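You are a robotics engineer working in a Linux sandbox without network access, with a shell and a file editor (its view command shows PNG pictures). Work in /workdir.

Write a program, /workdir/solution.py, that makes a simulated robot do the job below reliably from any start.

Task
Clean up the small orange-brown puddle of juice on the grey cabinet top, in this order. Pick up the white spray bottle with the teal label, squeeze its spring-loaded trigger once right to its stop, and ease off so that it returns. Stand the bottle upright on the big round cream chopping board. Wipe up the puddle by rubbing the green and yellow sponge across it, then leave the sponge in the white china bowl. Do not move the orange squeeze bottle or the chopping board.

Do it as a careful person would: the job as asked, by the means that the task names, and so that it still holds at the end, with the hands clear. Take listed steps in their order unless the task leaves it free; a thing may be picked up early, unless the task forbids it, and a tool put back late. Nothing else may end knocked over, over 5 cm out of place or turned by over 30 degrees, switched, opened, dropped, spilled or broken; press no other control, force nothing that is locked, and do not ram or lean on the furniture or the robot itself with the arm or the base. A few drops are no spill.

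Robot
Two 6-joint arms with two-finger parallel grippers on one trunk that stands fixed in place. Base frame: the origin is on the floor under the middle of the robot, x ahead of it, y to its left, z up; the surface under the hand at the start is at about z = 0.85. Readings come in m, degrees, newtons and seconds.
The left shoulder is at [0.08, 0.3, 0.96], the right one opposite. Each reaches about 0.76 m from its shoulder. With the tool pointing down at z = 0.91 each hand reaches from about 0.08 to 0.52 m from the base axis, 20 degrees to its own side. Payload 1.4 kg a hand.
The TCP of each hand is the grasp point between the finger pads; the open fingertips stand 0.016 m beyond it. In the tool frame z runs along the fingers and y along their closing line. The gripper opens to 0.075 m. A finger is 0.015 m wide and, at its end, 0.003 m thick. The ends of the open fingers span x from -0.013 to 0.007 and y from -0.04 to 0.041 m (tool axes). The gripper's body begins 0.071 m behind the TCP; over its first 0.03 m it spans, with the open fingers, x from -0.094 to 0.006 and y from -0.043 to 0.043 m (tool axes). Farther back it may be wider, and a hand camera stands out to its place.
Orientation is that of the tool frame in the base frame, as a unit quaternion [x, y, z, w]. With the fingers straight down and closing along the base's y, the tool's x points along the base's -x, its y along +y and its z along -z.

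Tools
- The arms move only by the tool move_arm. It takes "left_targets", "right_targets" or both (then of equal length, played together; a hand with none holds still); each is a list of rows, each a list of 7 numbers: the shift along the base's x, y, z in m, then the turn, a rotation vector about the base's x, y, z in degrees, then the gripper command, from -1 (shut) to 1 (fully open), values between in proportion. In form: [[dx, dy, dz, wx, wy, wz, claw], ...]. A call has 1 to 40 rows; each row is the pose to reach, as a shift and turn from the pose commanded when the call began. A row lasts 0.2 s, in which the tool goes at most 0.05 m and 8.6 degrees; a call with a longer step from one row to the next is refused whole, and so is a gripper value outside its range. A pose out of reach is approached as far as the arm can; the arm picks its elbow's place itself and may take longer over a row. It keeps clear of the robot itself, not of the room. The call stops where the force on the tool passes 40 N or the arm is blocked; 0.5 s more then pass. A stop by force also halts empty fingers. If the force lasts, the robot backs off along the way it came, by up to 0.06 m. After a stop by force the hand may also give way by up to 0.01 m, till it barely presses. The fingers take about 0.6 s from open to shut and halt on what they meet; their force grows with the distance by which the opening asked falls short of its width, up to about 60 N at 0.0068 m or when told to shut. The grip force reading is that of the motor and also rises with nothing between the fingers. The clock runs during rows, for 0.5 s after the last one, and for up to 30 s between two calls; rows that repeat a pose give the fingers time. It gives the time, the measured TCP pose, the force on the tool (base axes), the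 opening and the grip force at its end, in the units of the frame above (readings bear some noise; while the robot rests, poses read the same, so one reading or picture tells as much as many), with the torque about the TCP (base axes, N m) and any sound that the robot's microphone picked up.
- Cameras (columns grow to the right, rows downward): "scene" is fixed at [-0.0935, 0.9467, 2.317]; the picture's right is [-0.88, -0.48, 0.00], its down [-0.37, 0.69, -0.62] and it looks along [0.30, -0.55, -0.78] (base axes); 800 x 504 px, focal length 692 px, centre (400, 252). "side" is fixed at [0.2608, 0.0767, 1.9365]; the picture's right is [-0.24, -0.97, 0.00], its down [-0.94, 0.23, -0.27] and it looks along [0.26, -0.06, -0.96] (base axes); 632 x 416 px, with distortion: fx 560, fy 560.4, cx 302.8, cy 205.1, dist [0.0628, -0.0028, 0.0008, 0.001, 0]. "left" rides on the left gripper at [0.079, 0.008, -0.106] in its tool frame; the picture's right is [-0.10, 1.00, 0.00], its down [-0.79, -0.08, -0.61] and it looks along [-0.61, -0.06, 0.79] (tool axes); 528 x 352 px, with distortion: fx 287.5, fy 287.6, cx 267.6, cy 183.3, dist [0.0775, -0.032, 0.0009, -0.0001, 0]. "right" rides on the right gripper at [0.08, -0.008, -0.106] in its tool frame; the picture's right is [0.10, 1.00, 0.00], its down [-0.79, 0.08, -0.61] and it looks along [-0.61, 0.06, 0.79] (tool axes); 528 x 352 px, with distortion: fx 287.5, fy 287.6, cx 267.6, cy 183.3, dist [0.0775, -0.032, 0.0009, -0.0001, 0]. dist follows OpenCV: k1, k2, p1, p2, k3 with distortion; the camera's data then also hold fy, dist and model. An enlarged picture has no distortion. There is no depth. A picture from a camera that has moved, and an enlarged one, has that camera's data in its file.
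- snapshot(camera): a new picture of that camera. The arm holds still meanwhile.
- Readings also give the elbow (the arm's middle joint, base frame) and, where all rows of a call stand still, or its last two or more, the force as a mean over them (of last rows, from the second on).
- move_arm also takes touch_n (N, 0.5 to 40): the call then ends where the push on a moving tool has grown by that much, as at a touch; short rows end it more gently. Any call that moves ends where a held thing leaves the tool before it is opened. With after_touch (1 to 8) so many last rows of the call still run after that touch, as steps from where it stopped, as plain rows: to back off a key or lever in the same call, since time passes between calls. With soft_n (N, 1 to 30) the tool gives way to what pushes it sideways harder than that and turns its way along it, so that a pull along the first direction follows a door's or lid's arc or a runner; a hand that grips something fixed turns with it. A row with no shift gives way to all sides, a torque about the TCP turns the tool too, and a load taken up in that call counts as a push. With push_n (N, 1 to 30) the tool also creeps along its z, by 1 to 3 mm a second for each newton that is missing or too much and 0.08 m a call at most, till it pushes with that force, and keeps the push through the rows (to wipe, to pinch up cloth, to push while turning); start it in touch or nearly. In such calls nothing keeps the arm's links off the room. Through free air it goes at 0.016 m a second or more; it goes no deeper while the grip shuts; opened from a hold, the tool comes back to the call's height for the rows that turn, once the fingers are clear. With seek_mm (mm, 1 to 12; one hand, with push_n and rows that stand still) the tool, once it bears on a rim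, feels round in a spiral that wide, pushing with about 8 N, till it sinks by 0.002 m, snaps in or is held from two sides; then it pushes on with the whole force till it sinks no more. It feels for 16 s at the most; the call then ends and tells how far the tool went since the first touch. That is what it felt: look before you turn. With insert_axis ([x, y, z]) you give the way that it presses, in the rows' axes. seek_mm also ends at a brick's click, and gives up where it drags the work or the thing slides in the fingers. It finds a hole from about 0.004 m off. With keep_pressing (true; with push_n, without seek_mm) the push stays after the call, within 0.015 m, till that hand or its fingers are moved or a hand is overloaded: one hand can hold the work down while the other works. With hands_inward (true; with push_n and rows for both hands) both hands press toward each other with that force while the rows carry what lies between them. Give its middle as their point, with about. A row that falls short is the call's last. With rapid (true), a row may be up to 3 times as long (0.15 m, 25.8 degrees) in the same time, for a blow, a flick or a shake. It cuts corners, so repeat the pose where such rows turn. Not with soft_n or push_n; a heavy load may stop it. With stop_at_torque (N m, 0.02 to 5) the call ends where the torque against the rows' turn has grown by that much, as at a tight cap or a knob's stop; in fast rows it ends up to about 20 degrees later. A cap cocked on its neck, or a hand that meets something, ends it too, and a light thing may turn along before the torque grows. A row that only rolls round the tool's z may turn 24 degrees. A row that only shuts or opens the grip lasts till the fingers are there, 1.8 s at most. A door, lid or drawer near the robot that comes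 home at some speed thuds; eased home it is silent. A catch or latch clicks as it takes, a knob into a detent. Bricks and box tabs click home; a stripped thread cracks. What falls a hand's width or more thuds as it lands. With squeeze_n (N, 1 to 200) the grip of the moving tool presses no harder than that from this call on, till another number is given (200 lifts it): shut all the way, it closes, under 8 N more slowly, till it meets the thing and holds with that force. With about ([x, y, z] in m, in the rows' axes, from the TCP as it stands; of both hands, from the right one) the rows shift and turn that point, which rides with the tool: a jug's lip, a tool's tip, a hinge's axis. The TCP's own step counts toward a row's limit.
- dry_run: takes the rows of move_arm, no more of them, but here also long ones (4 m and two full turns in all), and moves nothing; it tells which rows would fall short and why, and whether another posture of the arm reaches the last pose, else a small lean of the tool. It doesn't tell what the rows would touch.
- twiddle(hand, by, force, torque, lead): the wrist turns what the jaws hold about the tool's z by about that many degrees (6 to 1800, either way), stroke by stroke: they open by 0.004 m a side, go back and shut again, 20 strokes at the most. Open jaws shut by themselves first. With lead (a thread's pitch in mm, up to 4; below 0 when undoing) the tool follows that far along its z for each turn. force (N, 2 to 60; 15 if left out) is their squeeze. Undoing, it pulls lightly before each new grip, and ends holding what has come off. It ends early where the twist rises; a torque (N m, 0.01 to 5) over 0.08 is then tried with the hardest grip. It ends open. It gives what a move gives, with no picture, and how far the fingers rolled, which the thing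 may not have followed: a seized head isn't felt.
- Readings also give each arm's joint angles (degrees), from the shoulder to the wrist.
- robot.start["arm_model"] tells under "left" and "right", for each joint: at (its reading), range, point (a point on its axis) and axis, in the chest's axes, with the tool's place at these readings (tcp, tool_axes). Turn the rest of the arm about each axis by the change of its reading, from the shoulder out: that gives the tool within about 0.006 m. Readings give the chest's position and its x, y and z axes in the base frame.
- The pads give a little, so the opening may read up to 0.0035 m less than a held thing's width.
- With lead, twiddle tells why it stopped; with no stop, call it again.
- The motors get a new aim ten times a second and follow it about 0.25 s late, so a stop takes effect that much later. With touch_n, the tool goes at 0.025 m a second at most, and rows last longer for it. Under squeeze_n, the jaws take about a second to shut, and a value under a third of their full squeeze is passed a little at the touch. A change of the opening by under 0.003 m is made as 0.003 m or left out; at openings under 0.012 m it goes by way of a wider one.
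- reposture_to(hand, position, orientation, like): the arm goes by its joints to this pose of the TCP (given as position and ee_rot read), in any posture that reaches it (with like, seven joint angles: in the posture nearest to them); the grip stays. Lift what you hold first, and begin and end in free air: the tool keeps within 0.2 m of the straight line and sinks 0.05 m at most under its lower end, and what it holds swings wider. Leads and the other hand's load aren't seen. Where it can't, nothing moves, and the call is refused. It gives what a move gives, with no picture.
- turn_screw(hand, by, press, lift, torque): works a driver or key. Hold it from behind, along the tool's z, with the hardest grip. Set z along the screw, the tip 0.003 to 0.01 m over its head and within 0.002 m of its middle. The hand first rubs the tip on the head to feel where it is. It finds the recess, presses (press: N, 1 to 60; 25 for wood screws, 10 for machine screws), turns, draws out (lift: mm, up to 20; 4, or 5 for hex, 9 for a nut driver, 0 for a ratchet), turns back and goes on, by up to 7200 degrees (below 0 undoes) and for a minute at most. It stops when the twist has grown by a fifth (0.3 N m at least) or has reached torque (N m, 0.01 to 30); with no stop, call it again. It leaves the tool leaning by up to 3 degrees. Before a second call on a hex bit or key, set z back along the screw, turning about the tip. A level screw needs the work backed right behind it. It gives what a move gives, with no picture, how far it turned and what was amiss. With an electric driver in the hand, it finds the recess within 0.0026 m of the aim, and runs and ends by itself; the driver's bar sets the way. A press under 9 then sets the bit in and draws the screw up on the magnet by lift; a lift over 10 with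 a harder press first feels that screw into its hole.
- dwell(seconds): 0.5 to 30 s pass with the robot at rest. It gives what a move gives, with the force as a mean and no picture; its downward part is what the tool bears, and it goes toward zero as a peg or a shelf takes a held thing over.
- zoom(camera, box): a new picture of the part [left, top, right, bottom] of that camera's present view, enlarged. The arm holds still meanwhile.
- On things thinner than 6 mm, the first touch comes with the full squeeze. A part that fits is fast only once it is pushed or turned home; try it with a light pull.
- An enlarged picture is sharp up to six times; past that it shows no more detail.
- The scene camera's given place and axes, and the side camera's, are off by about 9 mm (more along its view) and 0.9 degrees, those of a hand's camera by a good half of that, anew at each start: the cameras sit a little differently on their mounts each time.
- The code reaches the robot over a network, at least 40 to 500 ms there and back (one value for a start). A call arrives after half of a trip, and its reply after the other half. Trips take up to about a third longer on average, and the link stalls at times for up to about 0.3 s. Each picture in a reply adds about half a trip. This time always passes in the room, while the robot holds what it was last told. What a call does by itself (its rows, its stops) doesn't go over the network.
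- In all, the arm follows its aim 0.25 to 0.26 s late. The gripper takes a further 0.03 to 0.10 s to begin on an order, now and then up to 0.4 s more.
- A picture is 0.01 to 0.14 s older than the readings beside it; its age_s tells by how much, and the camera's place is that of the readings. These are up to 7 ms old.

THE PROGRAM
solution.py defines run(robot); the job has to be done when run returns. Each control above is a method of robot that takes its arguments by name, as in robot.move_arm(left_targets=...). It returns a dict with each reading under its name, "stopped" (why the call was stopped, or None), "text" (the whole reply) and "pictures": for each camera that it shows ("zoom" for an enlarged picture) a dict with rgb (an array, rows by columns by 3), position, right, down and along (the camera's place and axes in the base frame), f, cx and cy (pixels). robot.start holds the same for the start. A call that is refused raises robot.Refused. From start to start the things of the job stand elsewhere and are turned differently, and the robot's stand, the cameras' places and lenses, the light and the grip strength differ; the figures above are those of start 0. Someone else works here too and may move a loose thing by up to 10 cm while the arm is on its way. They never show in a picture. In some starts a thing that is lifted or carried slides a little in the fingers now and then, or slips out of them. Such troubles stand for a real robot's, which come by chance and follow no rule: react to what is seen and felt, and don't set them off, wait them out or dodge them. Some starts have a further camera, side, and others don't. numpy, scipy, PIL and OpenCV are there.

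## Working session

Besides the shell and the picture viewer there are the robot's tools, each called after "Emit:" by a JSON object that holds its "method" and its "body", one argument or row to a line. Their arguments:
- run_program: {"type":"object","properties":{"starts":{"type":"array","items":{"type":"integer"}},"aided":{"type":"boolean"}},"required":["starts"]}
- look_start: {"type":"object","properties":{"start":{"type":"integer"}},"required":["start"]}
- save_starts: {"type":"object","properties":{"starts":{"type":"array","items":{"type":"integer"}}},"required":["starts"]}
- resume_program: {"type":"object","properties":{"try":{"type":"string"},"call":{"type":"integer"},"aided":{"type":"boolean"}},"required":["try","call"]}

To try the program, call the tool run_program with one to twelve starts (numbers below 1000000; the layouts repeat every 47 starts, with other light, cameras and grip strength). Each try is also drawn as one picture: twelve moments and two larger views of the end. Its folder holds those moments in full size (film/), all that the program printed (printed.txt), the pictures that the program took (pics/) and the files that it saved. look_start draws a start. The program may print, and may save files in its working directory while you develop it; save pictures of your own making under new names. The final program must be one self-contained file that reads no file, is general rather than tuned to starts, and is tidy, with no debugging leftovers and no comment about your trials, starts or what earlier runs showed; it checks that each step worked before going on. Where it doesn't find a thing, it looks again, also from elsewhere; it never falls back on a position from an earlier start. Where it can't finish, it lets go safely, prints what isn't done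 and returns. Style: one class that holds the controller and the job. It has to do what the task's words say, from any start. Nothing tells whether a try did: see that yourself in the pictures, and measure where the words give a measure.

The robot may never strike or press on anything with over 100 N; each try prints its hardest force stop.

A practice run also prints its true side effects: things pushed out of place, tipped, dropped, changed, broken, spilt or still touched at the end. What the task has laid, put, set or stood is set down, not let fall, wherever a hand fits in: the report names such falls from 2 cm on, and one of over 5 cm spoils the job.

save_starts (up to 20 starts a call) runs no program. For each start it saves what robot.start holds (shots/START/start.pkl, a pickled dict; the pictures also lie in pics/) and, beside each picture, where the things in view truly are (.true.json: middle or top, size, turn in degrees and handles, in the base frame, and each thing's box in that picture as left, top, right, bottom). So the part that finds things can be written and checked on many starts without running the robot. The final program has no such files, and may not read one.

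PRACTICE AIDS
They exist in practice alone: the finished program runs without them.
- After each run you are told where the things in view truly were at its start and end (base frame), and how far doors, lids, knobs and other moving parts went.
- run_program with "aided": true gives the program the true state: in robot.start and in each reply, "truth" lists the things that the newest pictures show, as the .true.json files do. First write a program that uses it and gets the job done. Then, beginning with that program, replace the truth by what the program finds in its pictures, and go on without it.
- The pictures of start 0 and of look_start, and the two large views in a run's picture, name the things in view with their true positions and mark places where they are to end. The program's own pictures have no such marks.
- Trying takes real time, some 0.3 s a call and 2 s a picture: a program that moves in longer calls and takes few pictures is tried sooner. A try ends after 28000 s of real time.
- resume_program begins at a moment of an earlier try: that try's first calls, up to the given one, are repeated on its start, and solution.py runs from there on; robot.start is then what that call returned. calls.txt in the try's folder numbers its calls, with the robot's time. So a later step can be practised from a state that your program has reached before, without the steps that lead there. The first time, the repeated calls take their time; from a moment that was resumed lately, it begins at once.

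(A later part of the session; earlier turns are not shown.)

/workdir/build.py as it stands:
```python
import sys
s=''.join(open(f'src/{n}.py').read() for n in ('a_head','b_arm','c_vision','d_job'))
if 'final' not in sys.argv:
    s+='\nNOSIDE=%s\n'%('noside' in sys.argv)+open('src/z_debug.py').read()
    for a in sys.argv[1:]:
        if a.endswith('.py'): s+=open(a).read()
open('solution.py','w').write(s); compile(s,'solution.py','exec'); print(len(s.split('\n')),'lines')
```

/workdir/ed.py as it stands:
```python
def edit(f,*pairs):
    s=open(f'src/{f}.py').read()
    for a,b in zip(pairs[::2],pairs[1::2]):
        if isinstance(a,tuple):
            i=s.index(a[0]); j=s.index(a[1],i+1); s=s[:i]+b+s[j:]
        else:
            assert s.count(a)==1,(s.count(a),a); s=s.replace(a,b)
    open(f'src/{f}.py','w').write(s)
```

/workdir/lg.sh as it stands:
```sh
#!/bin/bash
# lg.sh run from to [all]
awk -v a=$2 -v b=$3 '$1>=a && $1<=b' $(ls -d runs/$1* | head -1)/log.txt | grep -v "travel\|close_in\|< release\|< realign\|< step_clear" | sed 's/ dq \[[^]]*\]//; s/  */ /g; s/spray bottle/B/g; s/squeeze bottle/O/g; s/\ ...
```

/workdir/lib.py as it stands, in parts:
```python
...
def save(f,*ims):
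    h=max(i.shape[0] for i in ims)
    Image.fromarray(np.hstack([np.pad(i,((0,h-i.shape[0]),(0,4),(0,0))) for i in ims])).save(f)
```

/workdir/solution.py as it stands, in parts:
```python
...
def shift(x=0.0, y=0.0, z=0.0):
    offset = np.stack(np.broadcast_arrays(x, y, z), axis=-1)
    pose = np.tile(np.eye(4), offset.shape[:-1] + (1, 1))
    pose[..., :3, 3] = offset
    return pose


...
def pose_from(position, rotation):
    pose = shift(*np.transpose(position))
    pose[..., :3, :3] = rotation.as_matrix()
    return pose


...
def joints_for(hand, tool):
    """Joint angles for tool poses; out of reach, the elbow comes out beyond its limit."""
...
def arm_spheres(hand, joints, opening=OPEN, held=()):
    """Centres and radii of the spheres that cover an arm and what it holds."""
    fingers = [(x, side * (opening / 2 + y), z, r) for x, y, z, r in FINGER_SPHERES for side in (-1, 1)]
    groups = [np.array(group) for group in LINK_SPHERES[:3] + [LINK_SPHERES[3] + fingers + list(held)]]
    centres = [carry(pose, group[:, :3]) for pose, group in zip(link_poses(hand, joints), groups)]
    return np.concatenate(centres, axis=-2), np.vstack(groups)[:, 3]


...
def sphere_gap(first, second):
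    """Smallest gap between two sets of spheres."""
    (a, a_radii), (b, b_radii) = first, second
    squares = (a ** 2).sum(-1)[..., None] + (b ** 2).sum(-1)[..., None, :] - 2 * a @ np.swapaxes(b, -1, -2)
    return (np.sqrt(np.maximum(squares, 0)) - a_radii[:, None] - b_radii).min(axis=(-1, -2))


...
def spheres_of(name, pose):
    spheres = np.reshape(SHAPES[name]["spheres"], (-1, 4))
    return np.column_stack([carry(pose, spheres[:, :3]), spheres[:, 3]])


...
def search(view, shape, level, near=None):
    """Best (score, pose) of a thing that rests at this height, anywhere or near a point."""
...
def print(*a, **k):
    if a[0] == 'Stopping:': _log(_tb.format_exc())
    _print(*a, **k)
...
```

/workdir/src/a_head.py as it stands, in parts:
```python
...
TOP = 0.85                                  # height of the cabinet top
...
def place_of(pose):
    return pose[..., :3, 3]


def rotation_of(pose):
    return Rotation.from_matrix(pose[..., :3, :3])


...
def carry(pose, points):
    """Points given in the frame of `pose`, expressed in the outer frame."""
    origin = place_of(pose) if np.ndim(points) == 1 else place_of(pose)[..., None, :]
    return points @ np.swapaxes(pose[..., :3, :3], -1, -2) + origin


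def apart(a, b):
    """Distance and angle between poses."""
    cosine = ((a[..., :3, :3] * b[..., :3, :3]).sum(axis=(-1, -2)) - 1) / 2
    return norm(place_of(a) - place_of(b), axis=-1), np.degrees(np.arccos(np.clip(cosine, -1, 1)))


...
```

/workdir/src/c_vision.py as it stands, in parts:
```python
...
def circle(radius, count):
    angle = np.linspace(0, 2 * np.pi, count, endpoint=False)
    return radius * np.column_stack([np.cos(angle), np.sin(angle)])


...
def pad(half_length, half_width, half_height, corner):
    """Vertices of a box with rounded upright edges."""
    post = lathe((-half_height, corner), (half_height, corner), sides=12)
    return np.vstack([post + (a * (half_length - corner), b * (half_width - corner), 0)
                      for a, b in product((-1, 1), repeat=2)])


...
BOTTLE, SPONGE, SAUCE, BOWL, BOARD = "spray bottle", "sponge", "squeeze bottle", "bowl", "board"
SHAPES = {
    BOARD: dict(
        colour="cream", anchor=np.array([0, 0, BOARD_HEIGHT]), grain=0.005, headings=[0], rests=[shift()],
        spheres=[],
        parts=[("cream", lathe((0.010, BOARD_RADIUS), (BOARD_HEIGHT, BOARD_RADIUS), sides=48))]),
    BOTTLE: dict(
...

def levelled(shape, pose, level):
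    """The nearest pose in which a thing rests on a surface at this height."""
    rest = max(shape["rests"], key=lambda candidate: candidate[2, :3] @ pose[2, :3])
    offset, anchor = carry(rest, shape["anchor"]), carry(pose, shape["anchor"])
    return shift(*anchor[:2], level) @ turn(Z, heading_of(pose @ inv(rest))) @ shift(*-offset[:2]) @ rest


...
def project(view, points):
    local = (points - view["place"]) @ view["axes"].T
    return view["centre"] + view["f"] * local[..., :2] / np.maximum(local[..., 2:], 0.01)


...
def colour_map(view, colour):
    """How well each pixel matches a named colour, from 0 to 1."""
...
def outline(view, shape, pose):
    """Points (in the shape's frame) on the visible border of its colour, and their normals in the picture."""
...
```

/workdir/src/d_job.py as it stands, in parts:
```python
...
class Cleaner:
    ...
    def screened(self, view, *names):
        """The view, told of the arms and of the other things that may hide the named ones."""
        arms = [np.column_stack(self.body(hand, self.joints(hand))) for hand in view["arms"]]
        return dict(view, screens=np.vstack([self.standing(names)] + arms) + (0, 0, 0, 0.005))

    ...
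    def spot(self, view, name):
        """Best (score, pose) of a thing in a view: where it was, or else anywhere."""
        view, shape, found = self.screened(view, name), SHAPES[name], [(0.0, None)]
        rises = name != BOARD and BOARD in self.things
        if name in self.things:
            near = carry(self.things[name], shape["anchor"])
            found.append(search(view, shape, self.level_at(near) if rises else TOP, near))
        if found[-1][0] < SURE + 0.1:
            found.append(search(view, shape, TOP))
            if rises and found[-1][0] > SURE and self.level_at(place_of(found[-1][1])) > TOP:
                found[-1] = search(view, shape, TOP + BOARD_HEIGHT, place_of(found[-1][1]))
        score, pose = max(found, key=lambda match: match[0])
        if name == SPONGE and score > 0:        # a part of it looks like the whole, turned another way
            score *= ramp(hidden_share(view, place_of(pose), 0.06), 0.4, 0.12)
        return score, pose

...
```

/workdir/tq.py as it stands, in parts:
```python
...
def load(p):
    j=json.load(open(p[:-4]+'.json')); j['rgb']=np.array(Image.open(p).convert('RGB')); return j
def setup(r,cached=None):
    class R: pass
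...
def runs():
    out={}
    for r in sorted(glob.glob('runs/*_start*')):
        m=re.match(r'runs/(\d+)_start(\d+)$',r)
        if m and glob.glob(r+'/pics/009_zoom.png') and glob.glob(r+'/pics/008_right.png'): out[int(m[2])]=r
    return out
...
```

Emit:
{"method": "run_program", "body": {
  "starts": [181,133,175],
  "aided": true
}}

```text
start 181: the program ran to its end; ended at 337 s after 175 calls; force stops 0; side effects: none; picture: runs/058_start181/film.png
truly, at the start (base frame, m): spray bottle middle [0.639, -0.077, 0.985], turned -66.0 degrees; spray bottle trigger middle [0.624, -0.043, 1.075], turned to -0.0 degrees (shut 0.0, open 20.0); chopping board middle [0.633, 0.203, 0.858], turned 8.0 degrees; sponge middle [0.488, -0.248, 0.867]; china bowl middle [0.683, -0.261, 0.878], turned 55.0 degrees; chilli squeeze bottle middle [0.489, -0.355, 0.956], turned 117.0 degrees; cabinet drawer middle [0.549, 0.233, 0.688], slid to 0.0 (shut 0.0, open 0.26); sink scraper middle [0.628, 0.496, 0.859], turned -88.0 degrees; freezer door middle [0.337, -0.665, 1.005], turned to 0.0 degrees (shut 0.0, open 110.0)
truly, at the end (base frame, m): spray bottle middle [0.623, 0.213, 1.001], turned -48.0 degrees; spray bottle trigger middle [0.598, 0.24, 1.092], turned to -0.0 degrees (shut 0.0, open 20.0); chopping board middle [0.633, 0.203, 0.858], turned 8.0 degrees; sponge middle [0.688, -0.262, 0.877]; china bowl middle [0.683, -0.261, 0.878], turned 55.0 degrees; chilli squeeze bottle middle [0.489, -0.355, 0.956], turned 117.0 degrees; spice jar middle [0.463, -0.478, 1.28], turned -118.0 degrees; spice jar middle [0.515, -0.446, 1.278], turned -115.0 degrees; spice jar lid middle [0.463, -0.478, 1.327], turned -118.0 degrees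; spice jar lid middle [0.515, -0.446, 1.323], turned -115.0 degrees; spice jar middle [0.442, -0.54, 1.278], turned -132.0 degrees; spice jar lid middle [0.442, -0.54, 1.323], turned -132.0 degrees; freezer door middle [0.337, -0.665, 1.005], turned to 0.0 degrees (shut 0.0, open 110.0); spice jar middle [0.57, -0.483, 1.284], turned -110.0 degrees
truly, parts that move: spray bottle trigger turns from 0 (shut) to 20 (open) degrees: -0 at the start, -0 to 20 on the way, -0 at the end; cabinet drawer slides from 0 (shut) to 260 (open) mm: 0 at the start, 0 to 0 on the way, 0 at the end; freezer door turns from 0 (shut) to 110 (open) degrees: 0 at the start, 0 to 0 on the way, 0 at the end; sink tap knob turns from 0 (shut) to 120 (open) degrees: 0 at the start, 0 to 0 on the way, 0 at the end; tall cabinet door turns from 0 (shut) to 88 (open) degrees: 0 at the start, 0 to 0 on the way, 0 at the end
The job is done.

start 133: the program ran to its end; ended at 256 s after 116 calls; force stops 0; side effects: none; picture: runs/058_start133/film.png
truly, at the start (base frame, m): spray bottle middle [0.647, -0.053, 0.985], turned -4.0 degrees; spray bottle trigger middle [0.61, -0.05, 1.075], turned to -0.0 degrees (shut 0.0, open 20.0); chopping board middle [0.623, 0.22, 0.858], turned 79.0 degrees; sponge middle [0.56, -0.202, 0.866]; china bowl middle [0.741, -0.24, 0.878], turned 101.0 degrees; chilli squeeze bottle middle [0.506, -0.313, 0.955], turned -3.0 degrees; cabinet drawer middle [0.549, 0.233, 0.688], slid to 0.0 (shut 0.0, open 0.26); sink scraper middle [0.628, 0.496, 0.859], turned -88.0 degrees; freezer door middle [0.337, -0.665, 1.005], turned to 0.0 degrees (shut 0.0, open 110.0)
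truly, at the end (base frame, m): spray bottle middle [0.572, 0.17, 1.001], turned 40.0 degrees; spray bottle trigger middle [0.544, 0.147, 1.092], turned to -0.0 degrees (shut 0.0, open 20.0); chopping board middle [0.623, 0.22, 0.858], turned 79.0 degrees; sponge middle [0.745, -0.238, 0.877]; china bowl middle [0.741, -0.24, 0.878], turned 101.0 degrees; chilli squeeze bottle middle [0.506, -0.313, 0.955], turned -3.0 degrees; spice jar middle [0.463, -0.478, 1.28], turned -118.0 degrees; spice jar middle [0.515, -0.446, 1.278], turned -115.0 degrees; spice jar lid middle [0.463, -0.478, 1.327], turned -118.0 degrees; spice jar lid middle [0.515, -0.446, 1.323], turned -115.0 degrees; spice jar middle [0.442, -0.54, 1.278], turned -132.0 degrees; spice jar lid middle [0.442, -0.54, 1.323], turned -132.0 degrees; spice jar middle [0.522, -0.522, 1.28], turned -120.0 degrees; spice jar middle [0.57, -0.483, 1.284], turned -110.0 degrees; freezer door middle [0.337, -0.665, 1.005], turned to 0.0 degrees (shut 0.0, open 110.0)
truly, parts that move: spray bottle trigger turns from 0 (shut) to 20 (open) degrees: -0 at the start, -0 to 20 on the way, -0 at the end; cabinet drawer slides from 0 (shut) to 260 (open) mm: 0 at the start, 0 to 0 on the way, 0 at the end; freezer door turns from 0 (shut) to 110 (open) degrees: 0 at the start, 0 to 0 on the way, 0 at the end; tall cabinet door turns from 0 (shut) to 88 (open) degrees: 0 at the start, 0 to 0 on the way, 0 at the end
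The job is done.

start 175: the program ran to its end; ended at 354 s after 166 calls; force stops 0; side effects: none; picture: runs/058_start175/film.png
truly, at the start (base frame, m): spray bottle middle [0.66, -0.071, 0.985], turned -176.0 degrees; spray bottle trigger middle [0.697, -0.068, 1.075], turned to -0.0 degrees (shut 0.0, open 20.0); chopping board middle [0.644, 0.214, 0.858], turned 100.0 degrees; sponge middle [0.48, -0.206, 0.867]; china bowl middle [0.693, -0.226, 0.878], turned -142.0 degrees; chilli squeeze bottle middle [0.528, -0.316, 0.955], turned 110.0 degrees; cabinet drawer middle [0.549, 0.233, 0.688], slid to 0.0 (shut 0.0, open 0.26); sink scraper middle [0.628, 0.496, 0.859], turned -88.0 degrees; freezer door middle [0.337, -0.665, 1.005], turned to 0.0 degrees (shut 0.0, open 110.0)
truly, at the end (base frame, m): spray bottle middle [0.594, 0.16, 1.001], turned -138.0 degrees; spray bottle trigger middle [0.621, 0.185, 1.092], turned to -0.0 degrees (shut 0.0, open 20.0); chopping board middle [0.644, 0.214, 0.858], turned 100.0 degrees; sponge middle [0.695, -0.227, 0.875]; china bowl middle [0.693, -0.226, 0.878], turned -142.0 degrees; chilli squeeze bottle middle [0.528, -0.316, 0.955], turned 110.0 degrees; spice jar middle [0.463, -0.478, 1.28], turned -118.0 degrees; spice jar middle [0.515, -0.446, 1.278], turned -115.0 degrees; spice jar lid middle [0.463, -0.478, 1.327], turned -118.0 degrees; spice jar lid middle [0.515, -0.446, 1.323], turned -115.0 degrees; spice jar middle [0.442, -0.54, 1.278], turned -132.0 degrees; cabinet drawer middle [0.549, 0.233, 0.688], slid to 0.0 (shut 0.0, open 0.26); spice jar middle [0.57, -0.483, 1.284], turned -110.0 degrees
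truly, parts that move: spray bottle trigger turns from 0 (shut) to 20 (open) degrees: -0 at the start, -0 to 20 on the way, -0 at the end; cabinet drawer slides from 0 (shut) to 260 (open) mm: 0 at the start, 0 to 0 on the way, 0 at the end; freezer door turns from 0 (shut) to 110 (open) degrees: 0 at the start, 0 to 0 on the way, 0 at the end; tall cabinet door turns from 0 (shut) to 88 (open) degrees: 0 at the start, 0 to 0 on the way, 0 at the end
The spray bottle slipped out of the right hand.
The job is done.
```

```bash
cd /workdir; python wst.py 58 58; grep -h "MOVED" runs/058_*/log.txt | cut -c1-150; ./lg.sh 058_start181 56 80 | grep "sight_of\| \. " | cut -c1-110 | head -16
```

```text
058_133 (-0 -268 -18) seen 3,4,2 tcp 12 e0 lag4 [lag10 z10 w32]->0 [lag8 z10 w32]->0 [lag13 z11 w17]->0 [lag14 z14 w17]->0 [ 2 -3 -0 ]
058_175 (-180 50 0) seen 2,1,1,0 tcp 9 e0 lag3 [lag10 z5 w34]->0 [lag17 z1 w34]->0 [lag14 z4 w28]->0 [lag18 z12 w31]->0 [ 0 -1 2 ]
058_181 (-0 44 0) seen 11,12,10 tcp 21 e1 lag2 [lag12 z16 w33]->0 [lag16 z14 w33]->0 [lag11 z13 w32]->0 [lag16 z24 w30]->0 [-4 -0 -2 ]
 56 . 104.9 r 17 <.4849 -.2641 .9316 t 60 67 -6> e [1 0 0] F3 lag2 w .0751 .1 
 58 < sight_of right sponge = <.4933 -.2540 .8762 o 71 2 -3> TRUE [.488, -.248, .867] yaw 68 top .883 
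 59 . 107.3 r 6 <.4866 -.2502 .9268 t 71 64 -9> e [ 0 0 -2] F7 lag4 w .0751 .0 
 60 < sight_of right sponge = None TRUE [.488, -.248, .867] yaw 68 top .883 
 61 . 109.0 r 4 <.4847 -.2645 .9313 t 60 68 -6> e [1 0 0] F6 lag2 w .0751 .0 
 62 . 112.9 r 15 <.2934 -.2251 1.0596 t 18 28 -0> e [-3 -2 0] F5 lag3 w .0751 .1 
 65 . 117.6 r 16 <.4823 -.2707 .9211 t 60 72 -6> e [0 1 0] F8 lag2 w .0751 .0 
 67 < sight_of right sponge = <.4914 -.2537 .8756 o 71 2 -2> TRUE [.488, -.248, .867] yaw 68 top .883 
 68 . 120.3 r 7 <.4847 -.2507 .9257 t 71 64 -8> e [-1 -1 -2] F4 lag4 w .0751 .0 
 69 . 121.3 r 2 <.4862 -.2485 .9294 t 71 64 -8> e [1 1 1] F5 lag5 w .0751 .1 
 70 < sight_of right sponge = <.4964 -.2499 .8755 o 70 1 -2> TRUE [.488, -.248, .867] yaw 68 top .883 
 71 . 122.5 r 1 <.4905 -.2479 .9295 t 71 63 -9> e [ 0 -1 2] F7 lag3 w .0751 .0 
 72 < sight_of right sponge = <.4967 -.2525 .8743 o 70 1 -2> TRUE [.488, -.248, .867] yaw 68 top .883 
 73 . 124.6 r 6 <.4955 -.2503 .8845 t 70 63 -8> e [-1 1 2] F5 lag7 w .0751 .0 
 74 < sight_of right sponge = <.4926 -.2503 .8708 o 68 -1 -4> TRUE [.487, -.248, .868] yaw 67 top .885 
 75 . 125.9 r 2 <.4920 -.2501 .8782 t 68 61 -10> e [ 0 0 -1] F8 lag4 w .0751 .1 
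```

```bash
cd /workdir && python build.py final && cat > tg.py <<'E'
import glob,re,numpy as np
import solution as S
from scipy.spatial.transform import Rotation as R
rows=[]
for d in sorted(glob.glob('runs/*/log.txt')):
    if int(d[5:8])<22: continue
    L=open(d).read().split('\n'); inp=False; tools=[]; sauce=None; h0=h1=None
    for l in L:
        if '> pick_sponge' in l: inp=True; tools=[]; h0=None
        if not inp: continue
        m=re.search(r'spot squeeze bottle = \(([\d.]+),<(\S+) (\S+) (\S+)',l)
        if m and float(m[1])>0.45: sauce=np.array(m.groups()[1:],float)
        m=re.search(r'spot sponge = \(([\d.]+),<\S+ \S+ \S+ o (\S+)',l)
        if m and h0 is None and float(m[1])>0.45: h0=float(m[2])
        m=re.search(r'sight_of \w+ sponge = <\S+ \S+ \S+ o (\S+)',l)
        if m: h1=float(m[1])
        m=re.search(r' [rl] \d+ <(\S+) (\S+) (\S+) t (\S+) (\S+) (\S+)>',l)
        if m:
            v=np.array(m.groups(),float); tools.append(S.pose_from(v[:3],R.from_euler('ZXY',[v[3],v[5],v[4]+90],degrees=True)))
        m=re.search(r'> realign \[(.*)\]',l)
        if m and sauce is not None: sauce=sauce+np.array(m[1].split(),float)*(1,1,0)
        if 'take_hold' in l and sauce is not None:
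            sp=S.spheres_of(S.SAUCE,S.shift(*sauce)); g=S.sphere_gap(S.arm_spheres('right',S.joints_for('right',np.array(tools))),(sp[:,:3],sp[:,3]))
            st=int(d.split('start')[1].split('/')[0]); rows.append((round(g.min()*1000),st,st%47,None if h0 is None else int((h1-h0+90)%180-90))); break
print(sorted(rows,key=lambda r:r[0]))
E
python tg.py; sed -n 1,40p tq.py
```

```text
1623 lines
[(-3, 181, 40, 12), (-2, 181, 40, 10), (1, 181, 40, 11), (7, 181, 40, 11), (11, 108, 14, 1), (12, 113, 19, 0), (13, 113, 19, -1), (13, 166, 25, 0), (16, 167, 26, 2), (17, 120, 26, 2), (18, 169, 28, 0), (21, 133, 39, 2), (22, 61, 14, 0), (22, 66, 19, -3), (22, 120, 26, -1), (22, 133, 39, 0), (24, 111, 17, 6), (24, 133, 39, 0), (24, 133, 39, 0), (24, 133, 39, -1), (26, 62, 15, 0), (27, 96, 2, -2), (27, 148, 7, 1), (28, 65, 18, -1), (29, 171, 30, 0), (32, 56, 9, 2), (33, 65, 18, -1), (34, 61, 14, 1), (36, 44, 44, -5), (36, 168, 27, -1), (39, 44, 44, -6), (39, 91, 44, -7), (41, 44, 44, -5), (44, 172, 31, -2), (45, 44, 44, -5), (48, 170, 29, -1), (49, 47, 0, -3), (51, 57, 10, 0), (51, 141, 0, -5), (52, 141, 0, -4), (63, 175, 34, 0), (70, 5, 5, 4), (73, 99, 5, 3), (79, 99, 5, 3)]
"""cache the survey of each saved run (one per start): things, offsets"""
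import sys,pickle,json,glob,re,os
exec(''.join(open(f'src/{n}.py').read() for n in ('a_head','b_arm','c_vision','d_job')))
from PIL import Image
np.set_printoptions(suppress=True,linewidth=200,precision=3)
def load(p):
    j=json.load(open(p[:-4]+'.json')); j['rgb']=np.array(Image.open(p).convert('RGB')); return j
def setup(r,cached=None):
    class R: pass
    R.start={'pictures':{c:load(f'{r}/pics/000_{c}.png') for c in ('scene','side') if os.path.exists(f'{r}/pics/000_{c}.png')}}
    for h in HANDS:
        t=tool_pose(h,PARKED[h]); R.start[h+'_position']=place_of(t); R.start[h+'_ee_rot']=rotation_of(t).as_quat(); R.start[h+'_grip_width']=.075
    c=Cleaner(R); c.right_edge=-.353
    zs=sorted(glob.glob(r+'/pics/*zoom.png'))
    vs=[c.fixed_view(cam,load(p)) for cam,p in zip(c.offset,zs)]
    if cached: c.things,c.offset=cached
    else: c.survey(vs)
    vs=[c.fixed_view(cam,load(p)) for cam,p in zip(c.offset,zs)]
    return c,vs
def runs():
    out={}
    for r in sorted(glob.glob('runs/*_start*')):
        m=re.match(r'runs/(\d+)_start(\d+)$',r)
        if m and glob.glob(r+'/pics/009_zoom.png') and glob.glob(r+'/pics/008_right.png'): out[int(m[2])]=r
    return out
if __name__=='__main__':
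    C=pickle.load(open('survey.pkl','rb')) if os.path.exists('survey.pkl') else {}
    for s,r in runs().items():
        if r not in C:
            c,_=setup(r); C[r]=(c.things,c.offset); pickle.dump(C,open('survey.pkl','wb'))
    print(len(C))
```

```bash
cd /workdir && cat > th.py <<'E'
exec(open('tq.py').read().split("if __name__")[0])
r='runs/058_start181'
c,vs=setup(r)
ims=[]
for v in vs:
    s,p=c.spot(v,SPONGE); print(s,None if p is None else (place_of(p),rotation_of(p).as_euler('ZYX',degrees=True)))
    if p is None: continue
    u=project(v,place_of(p)).astype(int); k=6; R=45
    for base in (v['rgb'],np.repeat((colour_map(v,'sponge')*255).astype(np.uint8)[...,None],3,2)):
        im=cv2.resize(base[u[1]-R:u[1]+R,u[0]-R:u[0]+R],None,fx=k,fy=k,interpolation=cv2.INTER_CUBIC)
        for q in project(v,carry(p,outline(v,SHAPES[SPONGE],p)[0])): cv2.circle(im,tuple(((q-u+R+.5)*k).astype(int)),2,(255,0,255),-1)
        ims.append(im)
Image.fromarray(np.hstack(ims)).resize((400*len(ims),400)).save('v/b.png')
E
python th.py; grep "spot sponge" runs/058_start181/log.txt | cut -c1-120 | head -12
```

```text
0.6175839833493503 (array([ 0.5  , -0.262,  0.866]), array([59.52,  0.  ,  0.  ]))
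0.9288315066584834 (array([ 0.505, -0.262,  0.866]), array([66.876,  0.   ,  0.   ]))
  0  < spot sponge = (0.6932,<0.5139 -0.2860 0.8660 o 59 0 0>) TRUE [0.488, -0.248, 0.867] yaw 68 top 0.883 
  0  < spot sponge = (0.9219,<0.4949 -0.2467 0.8660 o 67 0 0>) TRUE [0.488, -0.248, 0.867] yaw 68 top 0.883 
  8  < spot sponge = (0.6128,<0.5022 -0.2625 0.8660 o 59 0 0>) TRUE [0.488, -0.248, 0.867] yaw 68 top 0.883 
  8  < spot sponge = (0.9288,<0.5033 -0.2623 0.8660 o 67 0 0>) TRUE [0.488, -0.248, 0.867] yaw 68 top 0.883 
  9 < spot sponge = (0.6308,<0.5020 -0.2621 0.8660 o 60 0 0>) TRUE [0.488, -0.248, 0.867] yaw 68 top 0.883 
 13  < spot sponge = (0.635,<0.5016 -0.2622 0.8660 o 60 0 0>) TRUE [0.488, -0.248, 0.867] yaw 68 top 0.883 
 54  < spot sponge = (0.6307,<0.4928 -0.2614 0.8660 o 60 0 0>) TRUE [0.488, -0.248, 0.867] yaw 68 top 0.883 
 57  < spot sponge = (0.6139,<0.4938 -0.2605 0.8660 o 61 0 0>) TRUE [0.488, -0.248, 0.867] yaw 68 top 0.883 
 63  < spot sponge = (0.632,<0.4931 -0.2619 0.8660 o 60 0 0>) TRUE [0.488, -0.248, 0.867] yaw 68 top 0.883 
 66  < spot sponge = (0.6372,<0.4949 -0.2596 0.8660 o 61 0 0>) TRUE [0.488, -0.248, 0.867] yaw 68 top 0.883 
 79  < spot sponge = (0.6188,<0.4938 -0.2616 0.8660 o 59 0 0>) TRUE [0.489, -0.248, 0.867] yaw 68 top 0.883 
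 82  < spot sponge = (0.6282,<0.4943 -0.2604 0.8660 o 61 0 0>) TRUE [0.489, -0.248, 0.867] yaw 68 top 0.883 
```

View /workdir/v/b.png

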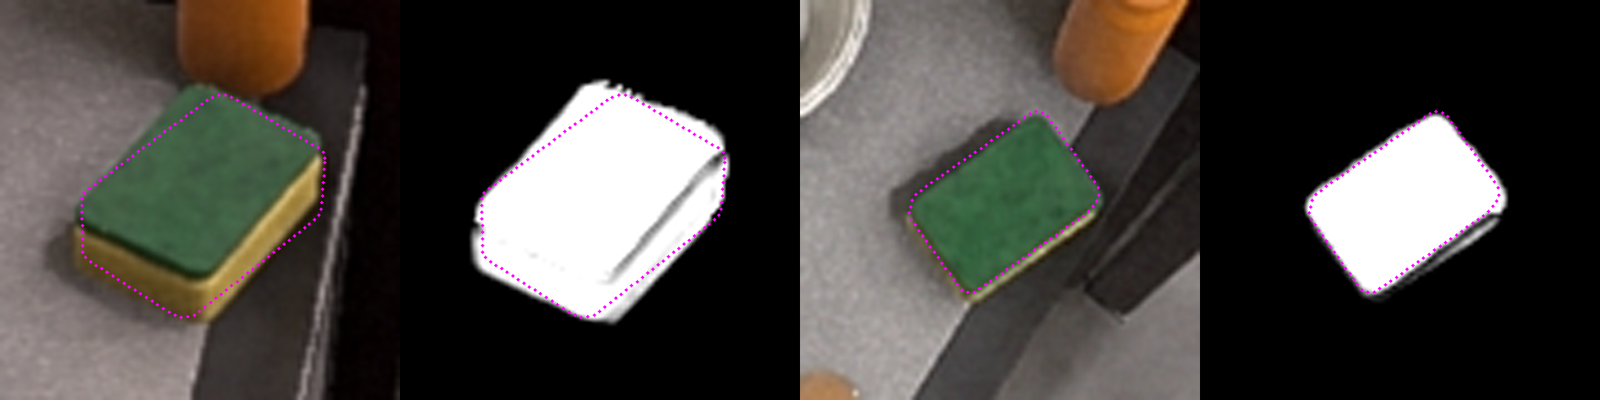

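```bash
cd /workdir && sed -n 70,76p src/c_vision.py; ls shots | wc -l; cat > th.py <<'E'
exec(open('tq.py').read().split("if __name__")[0])
from multiprocessing import Pool
def truth(l):
    for f in glob.glob(f'shots/{l}/pics/*.true.json'):
        j=json.load(open(f)); j=j if isinstance(j,list) else next(v for v in j.values() if isinstance(v,list))
        for t in j:
            if t['name']=='sponge' and 'corners' in t:
                k=np.array(t['corners'])[:,:2]; e=max([k[1]-k[0],k[2]-k[1]],key=norm); return np.degrees(np.arctan2(e[1],e[0]))%180, sorted([norm(k[1]-k[0]),norm(k[2]-k[1])])
C=pickle.load(open('survey.pkl','rb'))
def grown(g):
    sh=dict(SHAPES[SPONGE]); sh['parts']=[(c,v*(1+g/np.abs(v).max(axis=0))) for c,v in sh['parts']]; return sh
def one(a):
    s,r=a
    c,vs=setup(r,C.get(r))
    if SPONGE not in c.things: return None
    t=truth(s%47); out=[]
    if t is None: return None
    v=c.screened(vs[0],SPONGE)
    for g in (0,0.001,0.002,0.003):
        sc,p=search(v,grown(g),TOP,place_of(c.things[SPONGE]))
        out.append((sc,(rotation_of(p).as_euler('ZYX',degrees=True)[0]-t[0]+90)%180-90) if p is not None else (0,np.nan))
    return s,np.array(out),t[1]
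if __name__=='__main__':
    Rr=[r for r in Pool(6).map(one,list(runs().items())) if r]
    A=np.array([r[1] for r in Rr]); print(len(A)); pickle.dump(Rr,open('th.pkl','wb'))
    print('size',np.percentile([r[2] for r in Rr],[0,50,100],axis=0).T)
    for k in range(A.shape[1]): print(k,'score',np.percentile(A[:,k,0],[0,5,50]),'err',np.nanpercentile(abs(A[:,k,1]),[50,90,97,100]))
    b=A[np.arange(len(A)),A[:,:,0].argmax(1)]; print('best',np.percentile(b[:,0],[0,5,50]),np.nanpercentile(abs(b[:,1]),[50,90,97,100]))
E
OMP_NUM_THREADS=1 timeout 570 python th.py
```

```text
    SPONGE: dict(
        colour="sponge", anchor=np.zeros(3), grain=0.003, headings=range(0, 180, 15), rests=[shift(z=0.016)],
        spheres=[(x, y, 0, 0.018) for x in (-0.031, 0, 0.031) for y in (-0.015, 0.015)],
        parts=[("sponge", pad(0.046, 0.031, 0.015, 0.007))]),
    BOWL: dict(
        colour="pale", anchor=np.array([0, 0, BOWL_HEIGHT]), grain=0.004, headings=[0], rests=[shift()],
        spheres=[(x, y, 0.044, 0.013) for x, y in circle(0.07, 20)]
47
142
size [[0.059 0.06  0.061]
 [0.089 0.09  0.091]]
0 score [0.618 0.721 0.881] err [1.17  3.772 6.062 8.204]
1 score [0.675 0.794 0.907] err [1.039 2.605 3.608 3.868]
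2 score [0.635 0.656 0.833] err [1.14  2.923 4.55  7.343]
3 score [0.528 0.584 0.693] err [ 2.08   7.693 10.792 12.631]
best [0.827 0.866 0.923] [1.003 2.456 3.198 3.647]
```

```bash
cd /workdir && sed -n 77,88p src/c_vision.py; python - <<'E'
exec(open('ed.py').read())
edit('c_vision','''

def levelled(''','''
# Seen from afar, the sponge's strong colours spread a little beyond its border.
FROM_AFAR = {**SHAPES, SPONGE: dict(SHAPES[SPONGE], parts=[("sponge", pad(0.047, 0.032, 0.016, 0.007))])}


def levelled(''')
edit('d_job','self.screened(view, name), SHAPES[name], [(0.0, None)]','self.screened(view, name), FROM_AFAR[name], [(0.0, None)]')
E
sed -n 83,92p src/c_vision.py
cat > th2.py <<'E'
exec(open('th.py').read().split("def one")[0])
def one(a):
    s,r=a
    c,vs=setup(r,C.get(r)); t=truth(s%47)
    if SPONGE not in c.things or t is None: return None
    old=c.things.pop(SPONGE); out=np.full((2,3),np.nan)
    for k,v in enumerate(vs):
        sc,p=c.spot(v,SPONGE)
        if p is not None: out[k]=sc,(rotation_of(p).as_euler('ZYX',degrees=True)[0]-t[0]+90)%180-90,1000*apart(p,old)[0]
    return s,out
if __name__=='__main__':
    Rr=[r for r in Pool(6).map(one,list(runs().items())) if r]; A=np.array([r[1] for r in Rr]); print(len(A))
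    for k in (0,1): print('score',np.nanpercentile(A[:,k,0],[0,5,50]),'err',np.nanpercentile(abs(A[:,k,1]),[50,90,100]),'mm',np.nanpercentile(A[:,k,2],[50,90,100]))
E
OMP_NUM_THREADS=1 timeout 570 python th2.py
```

```text
        + [(x, y, 0.012, 0.018) for x, y in circle(0.04, 6)],
        parts=[("pale", lathe((0.051, BOWL_RADIUS), (BOWL_HEIGHT, BOWL_RADIUS), sides=32))]),
}

# Two edges of an open finger, as its camera sees them: (x, y, z) in the tool frame.
FINGER_EDGES = [
    [(-0.0048, 0.0375, 0.0144), (-0.0162, 0.0375, 0.0024), (-0.0235, 0.0375, -0.0076), (-0.0313, 0.0375, -0.0196)],
    [(0.006, 0.0395, 0.0144), (0.006, 0.0434, -0.0076), (0.006, 0.0475, -0.0196), (0.006, 0.0545, -0.0356)]]


def levelled(shape, pose, level):
    """The nearest pose in which a thing rests on a surface at this height."""
    [(-0.0048, 0.0375, 0.0144), (-0.0162, 0.0375, 0.0024), (-0.0235, 0.0375, -0.0076), (-0.0313, 0.0375, -0.0196)],
    [(0.006, 0.0395, 0.0144), (0.006, 0.0434, -0.0076), (0.006, 0.0475, -0.0196), (0.006, 0.0545, -0.0356)]]

# Seen from afar, the sponge's strong colours spread a little beyond its border.
FROM_AFAR = {**SHAPES, SPONGE: dict(SHAPES[SPONGE], parts=[("sponge", pad(0.047, 0.032, 0.016, 0.007))])}


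def levelled(shape, pose, level):
    """The nearest pose in which a thing rests on a surface at this height."""
    rest = max(shape["rests"], key=lambda candidate: candidate[2, :3] @ pose[2, :3])
142
score [0.57  0.785 0.908] err [1.047 2.643 3.779] mm [ 1.361  3.161 23.214]
score [0.735 0.778 0.901] err [0.615 2.051 3.667] mm [ 1.183  2.384 20.229]
```

```bash
cd /workdir && cat >> th2.py <<'E'
    print([(r[0],runs()[r[0]],r[1].round(2).tolist()) for r in Rr if np.nanmax(r[1][:,2])>7 or np.nanmin(r[1][:,0])<.66])
E
OMP_NUM_THREADS=1 timeout 400 python th2.py | tail -1; python build.py final && awk 'length>120{print FILENAME": "FNR}' solution.py; cp solution.py old/final_059.py; rm -rf old/src_059; cp -r src old/src_059
```

```text
1626 lines
```

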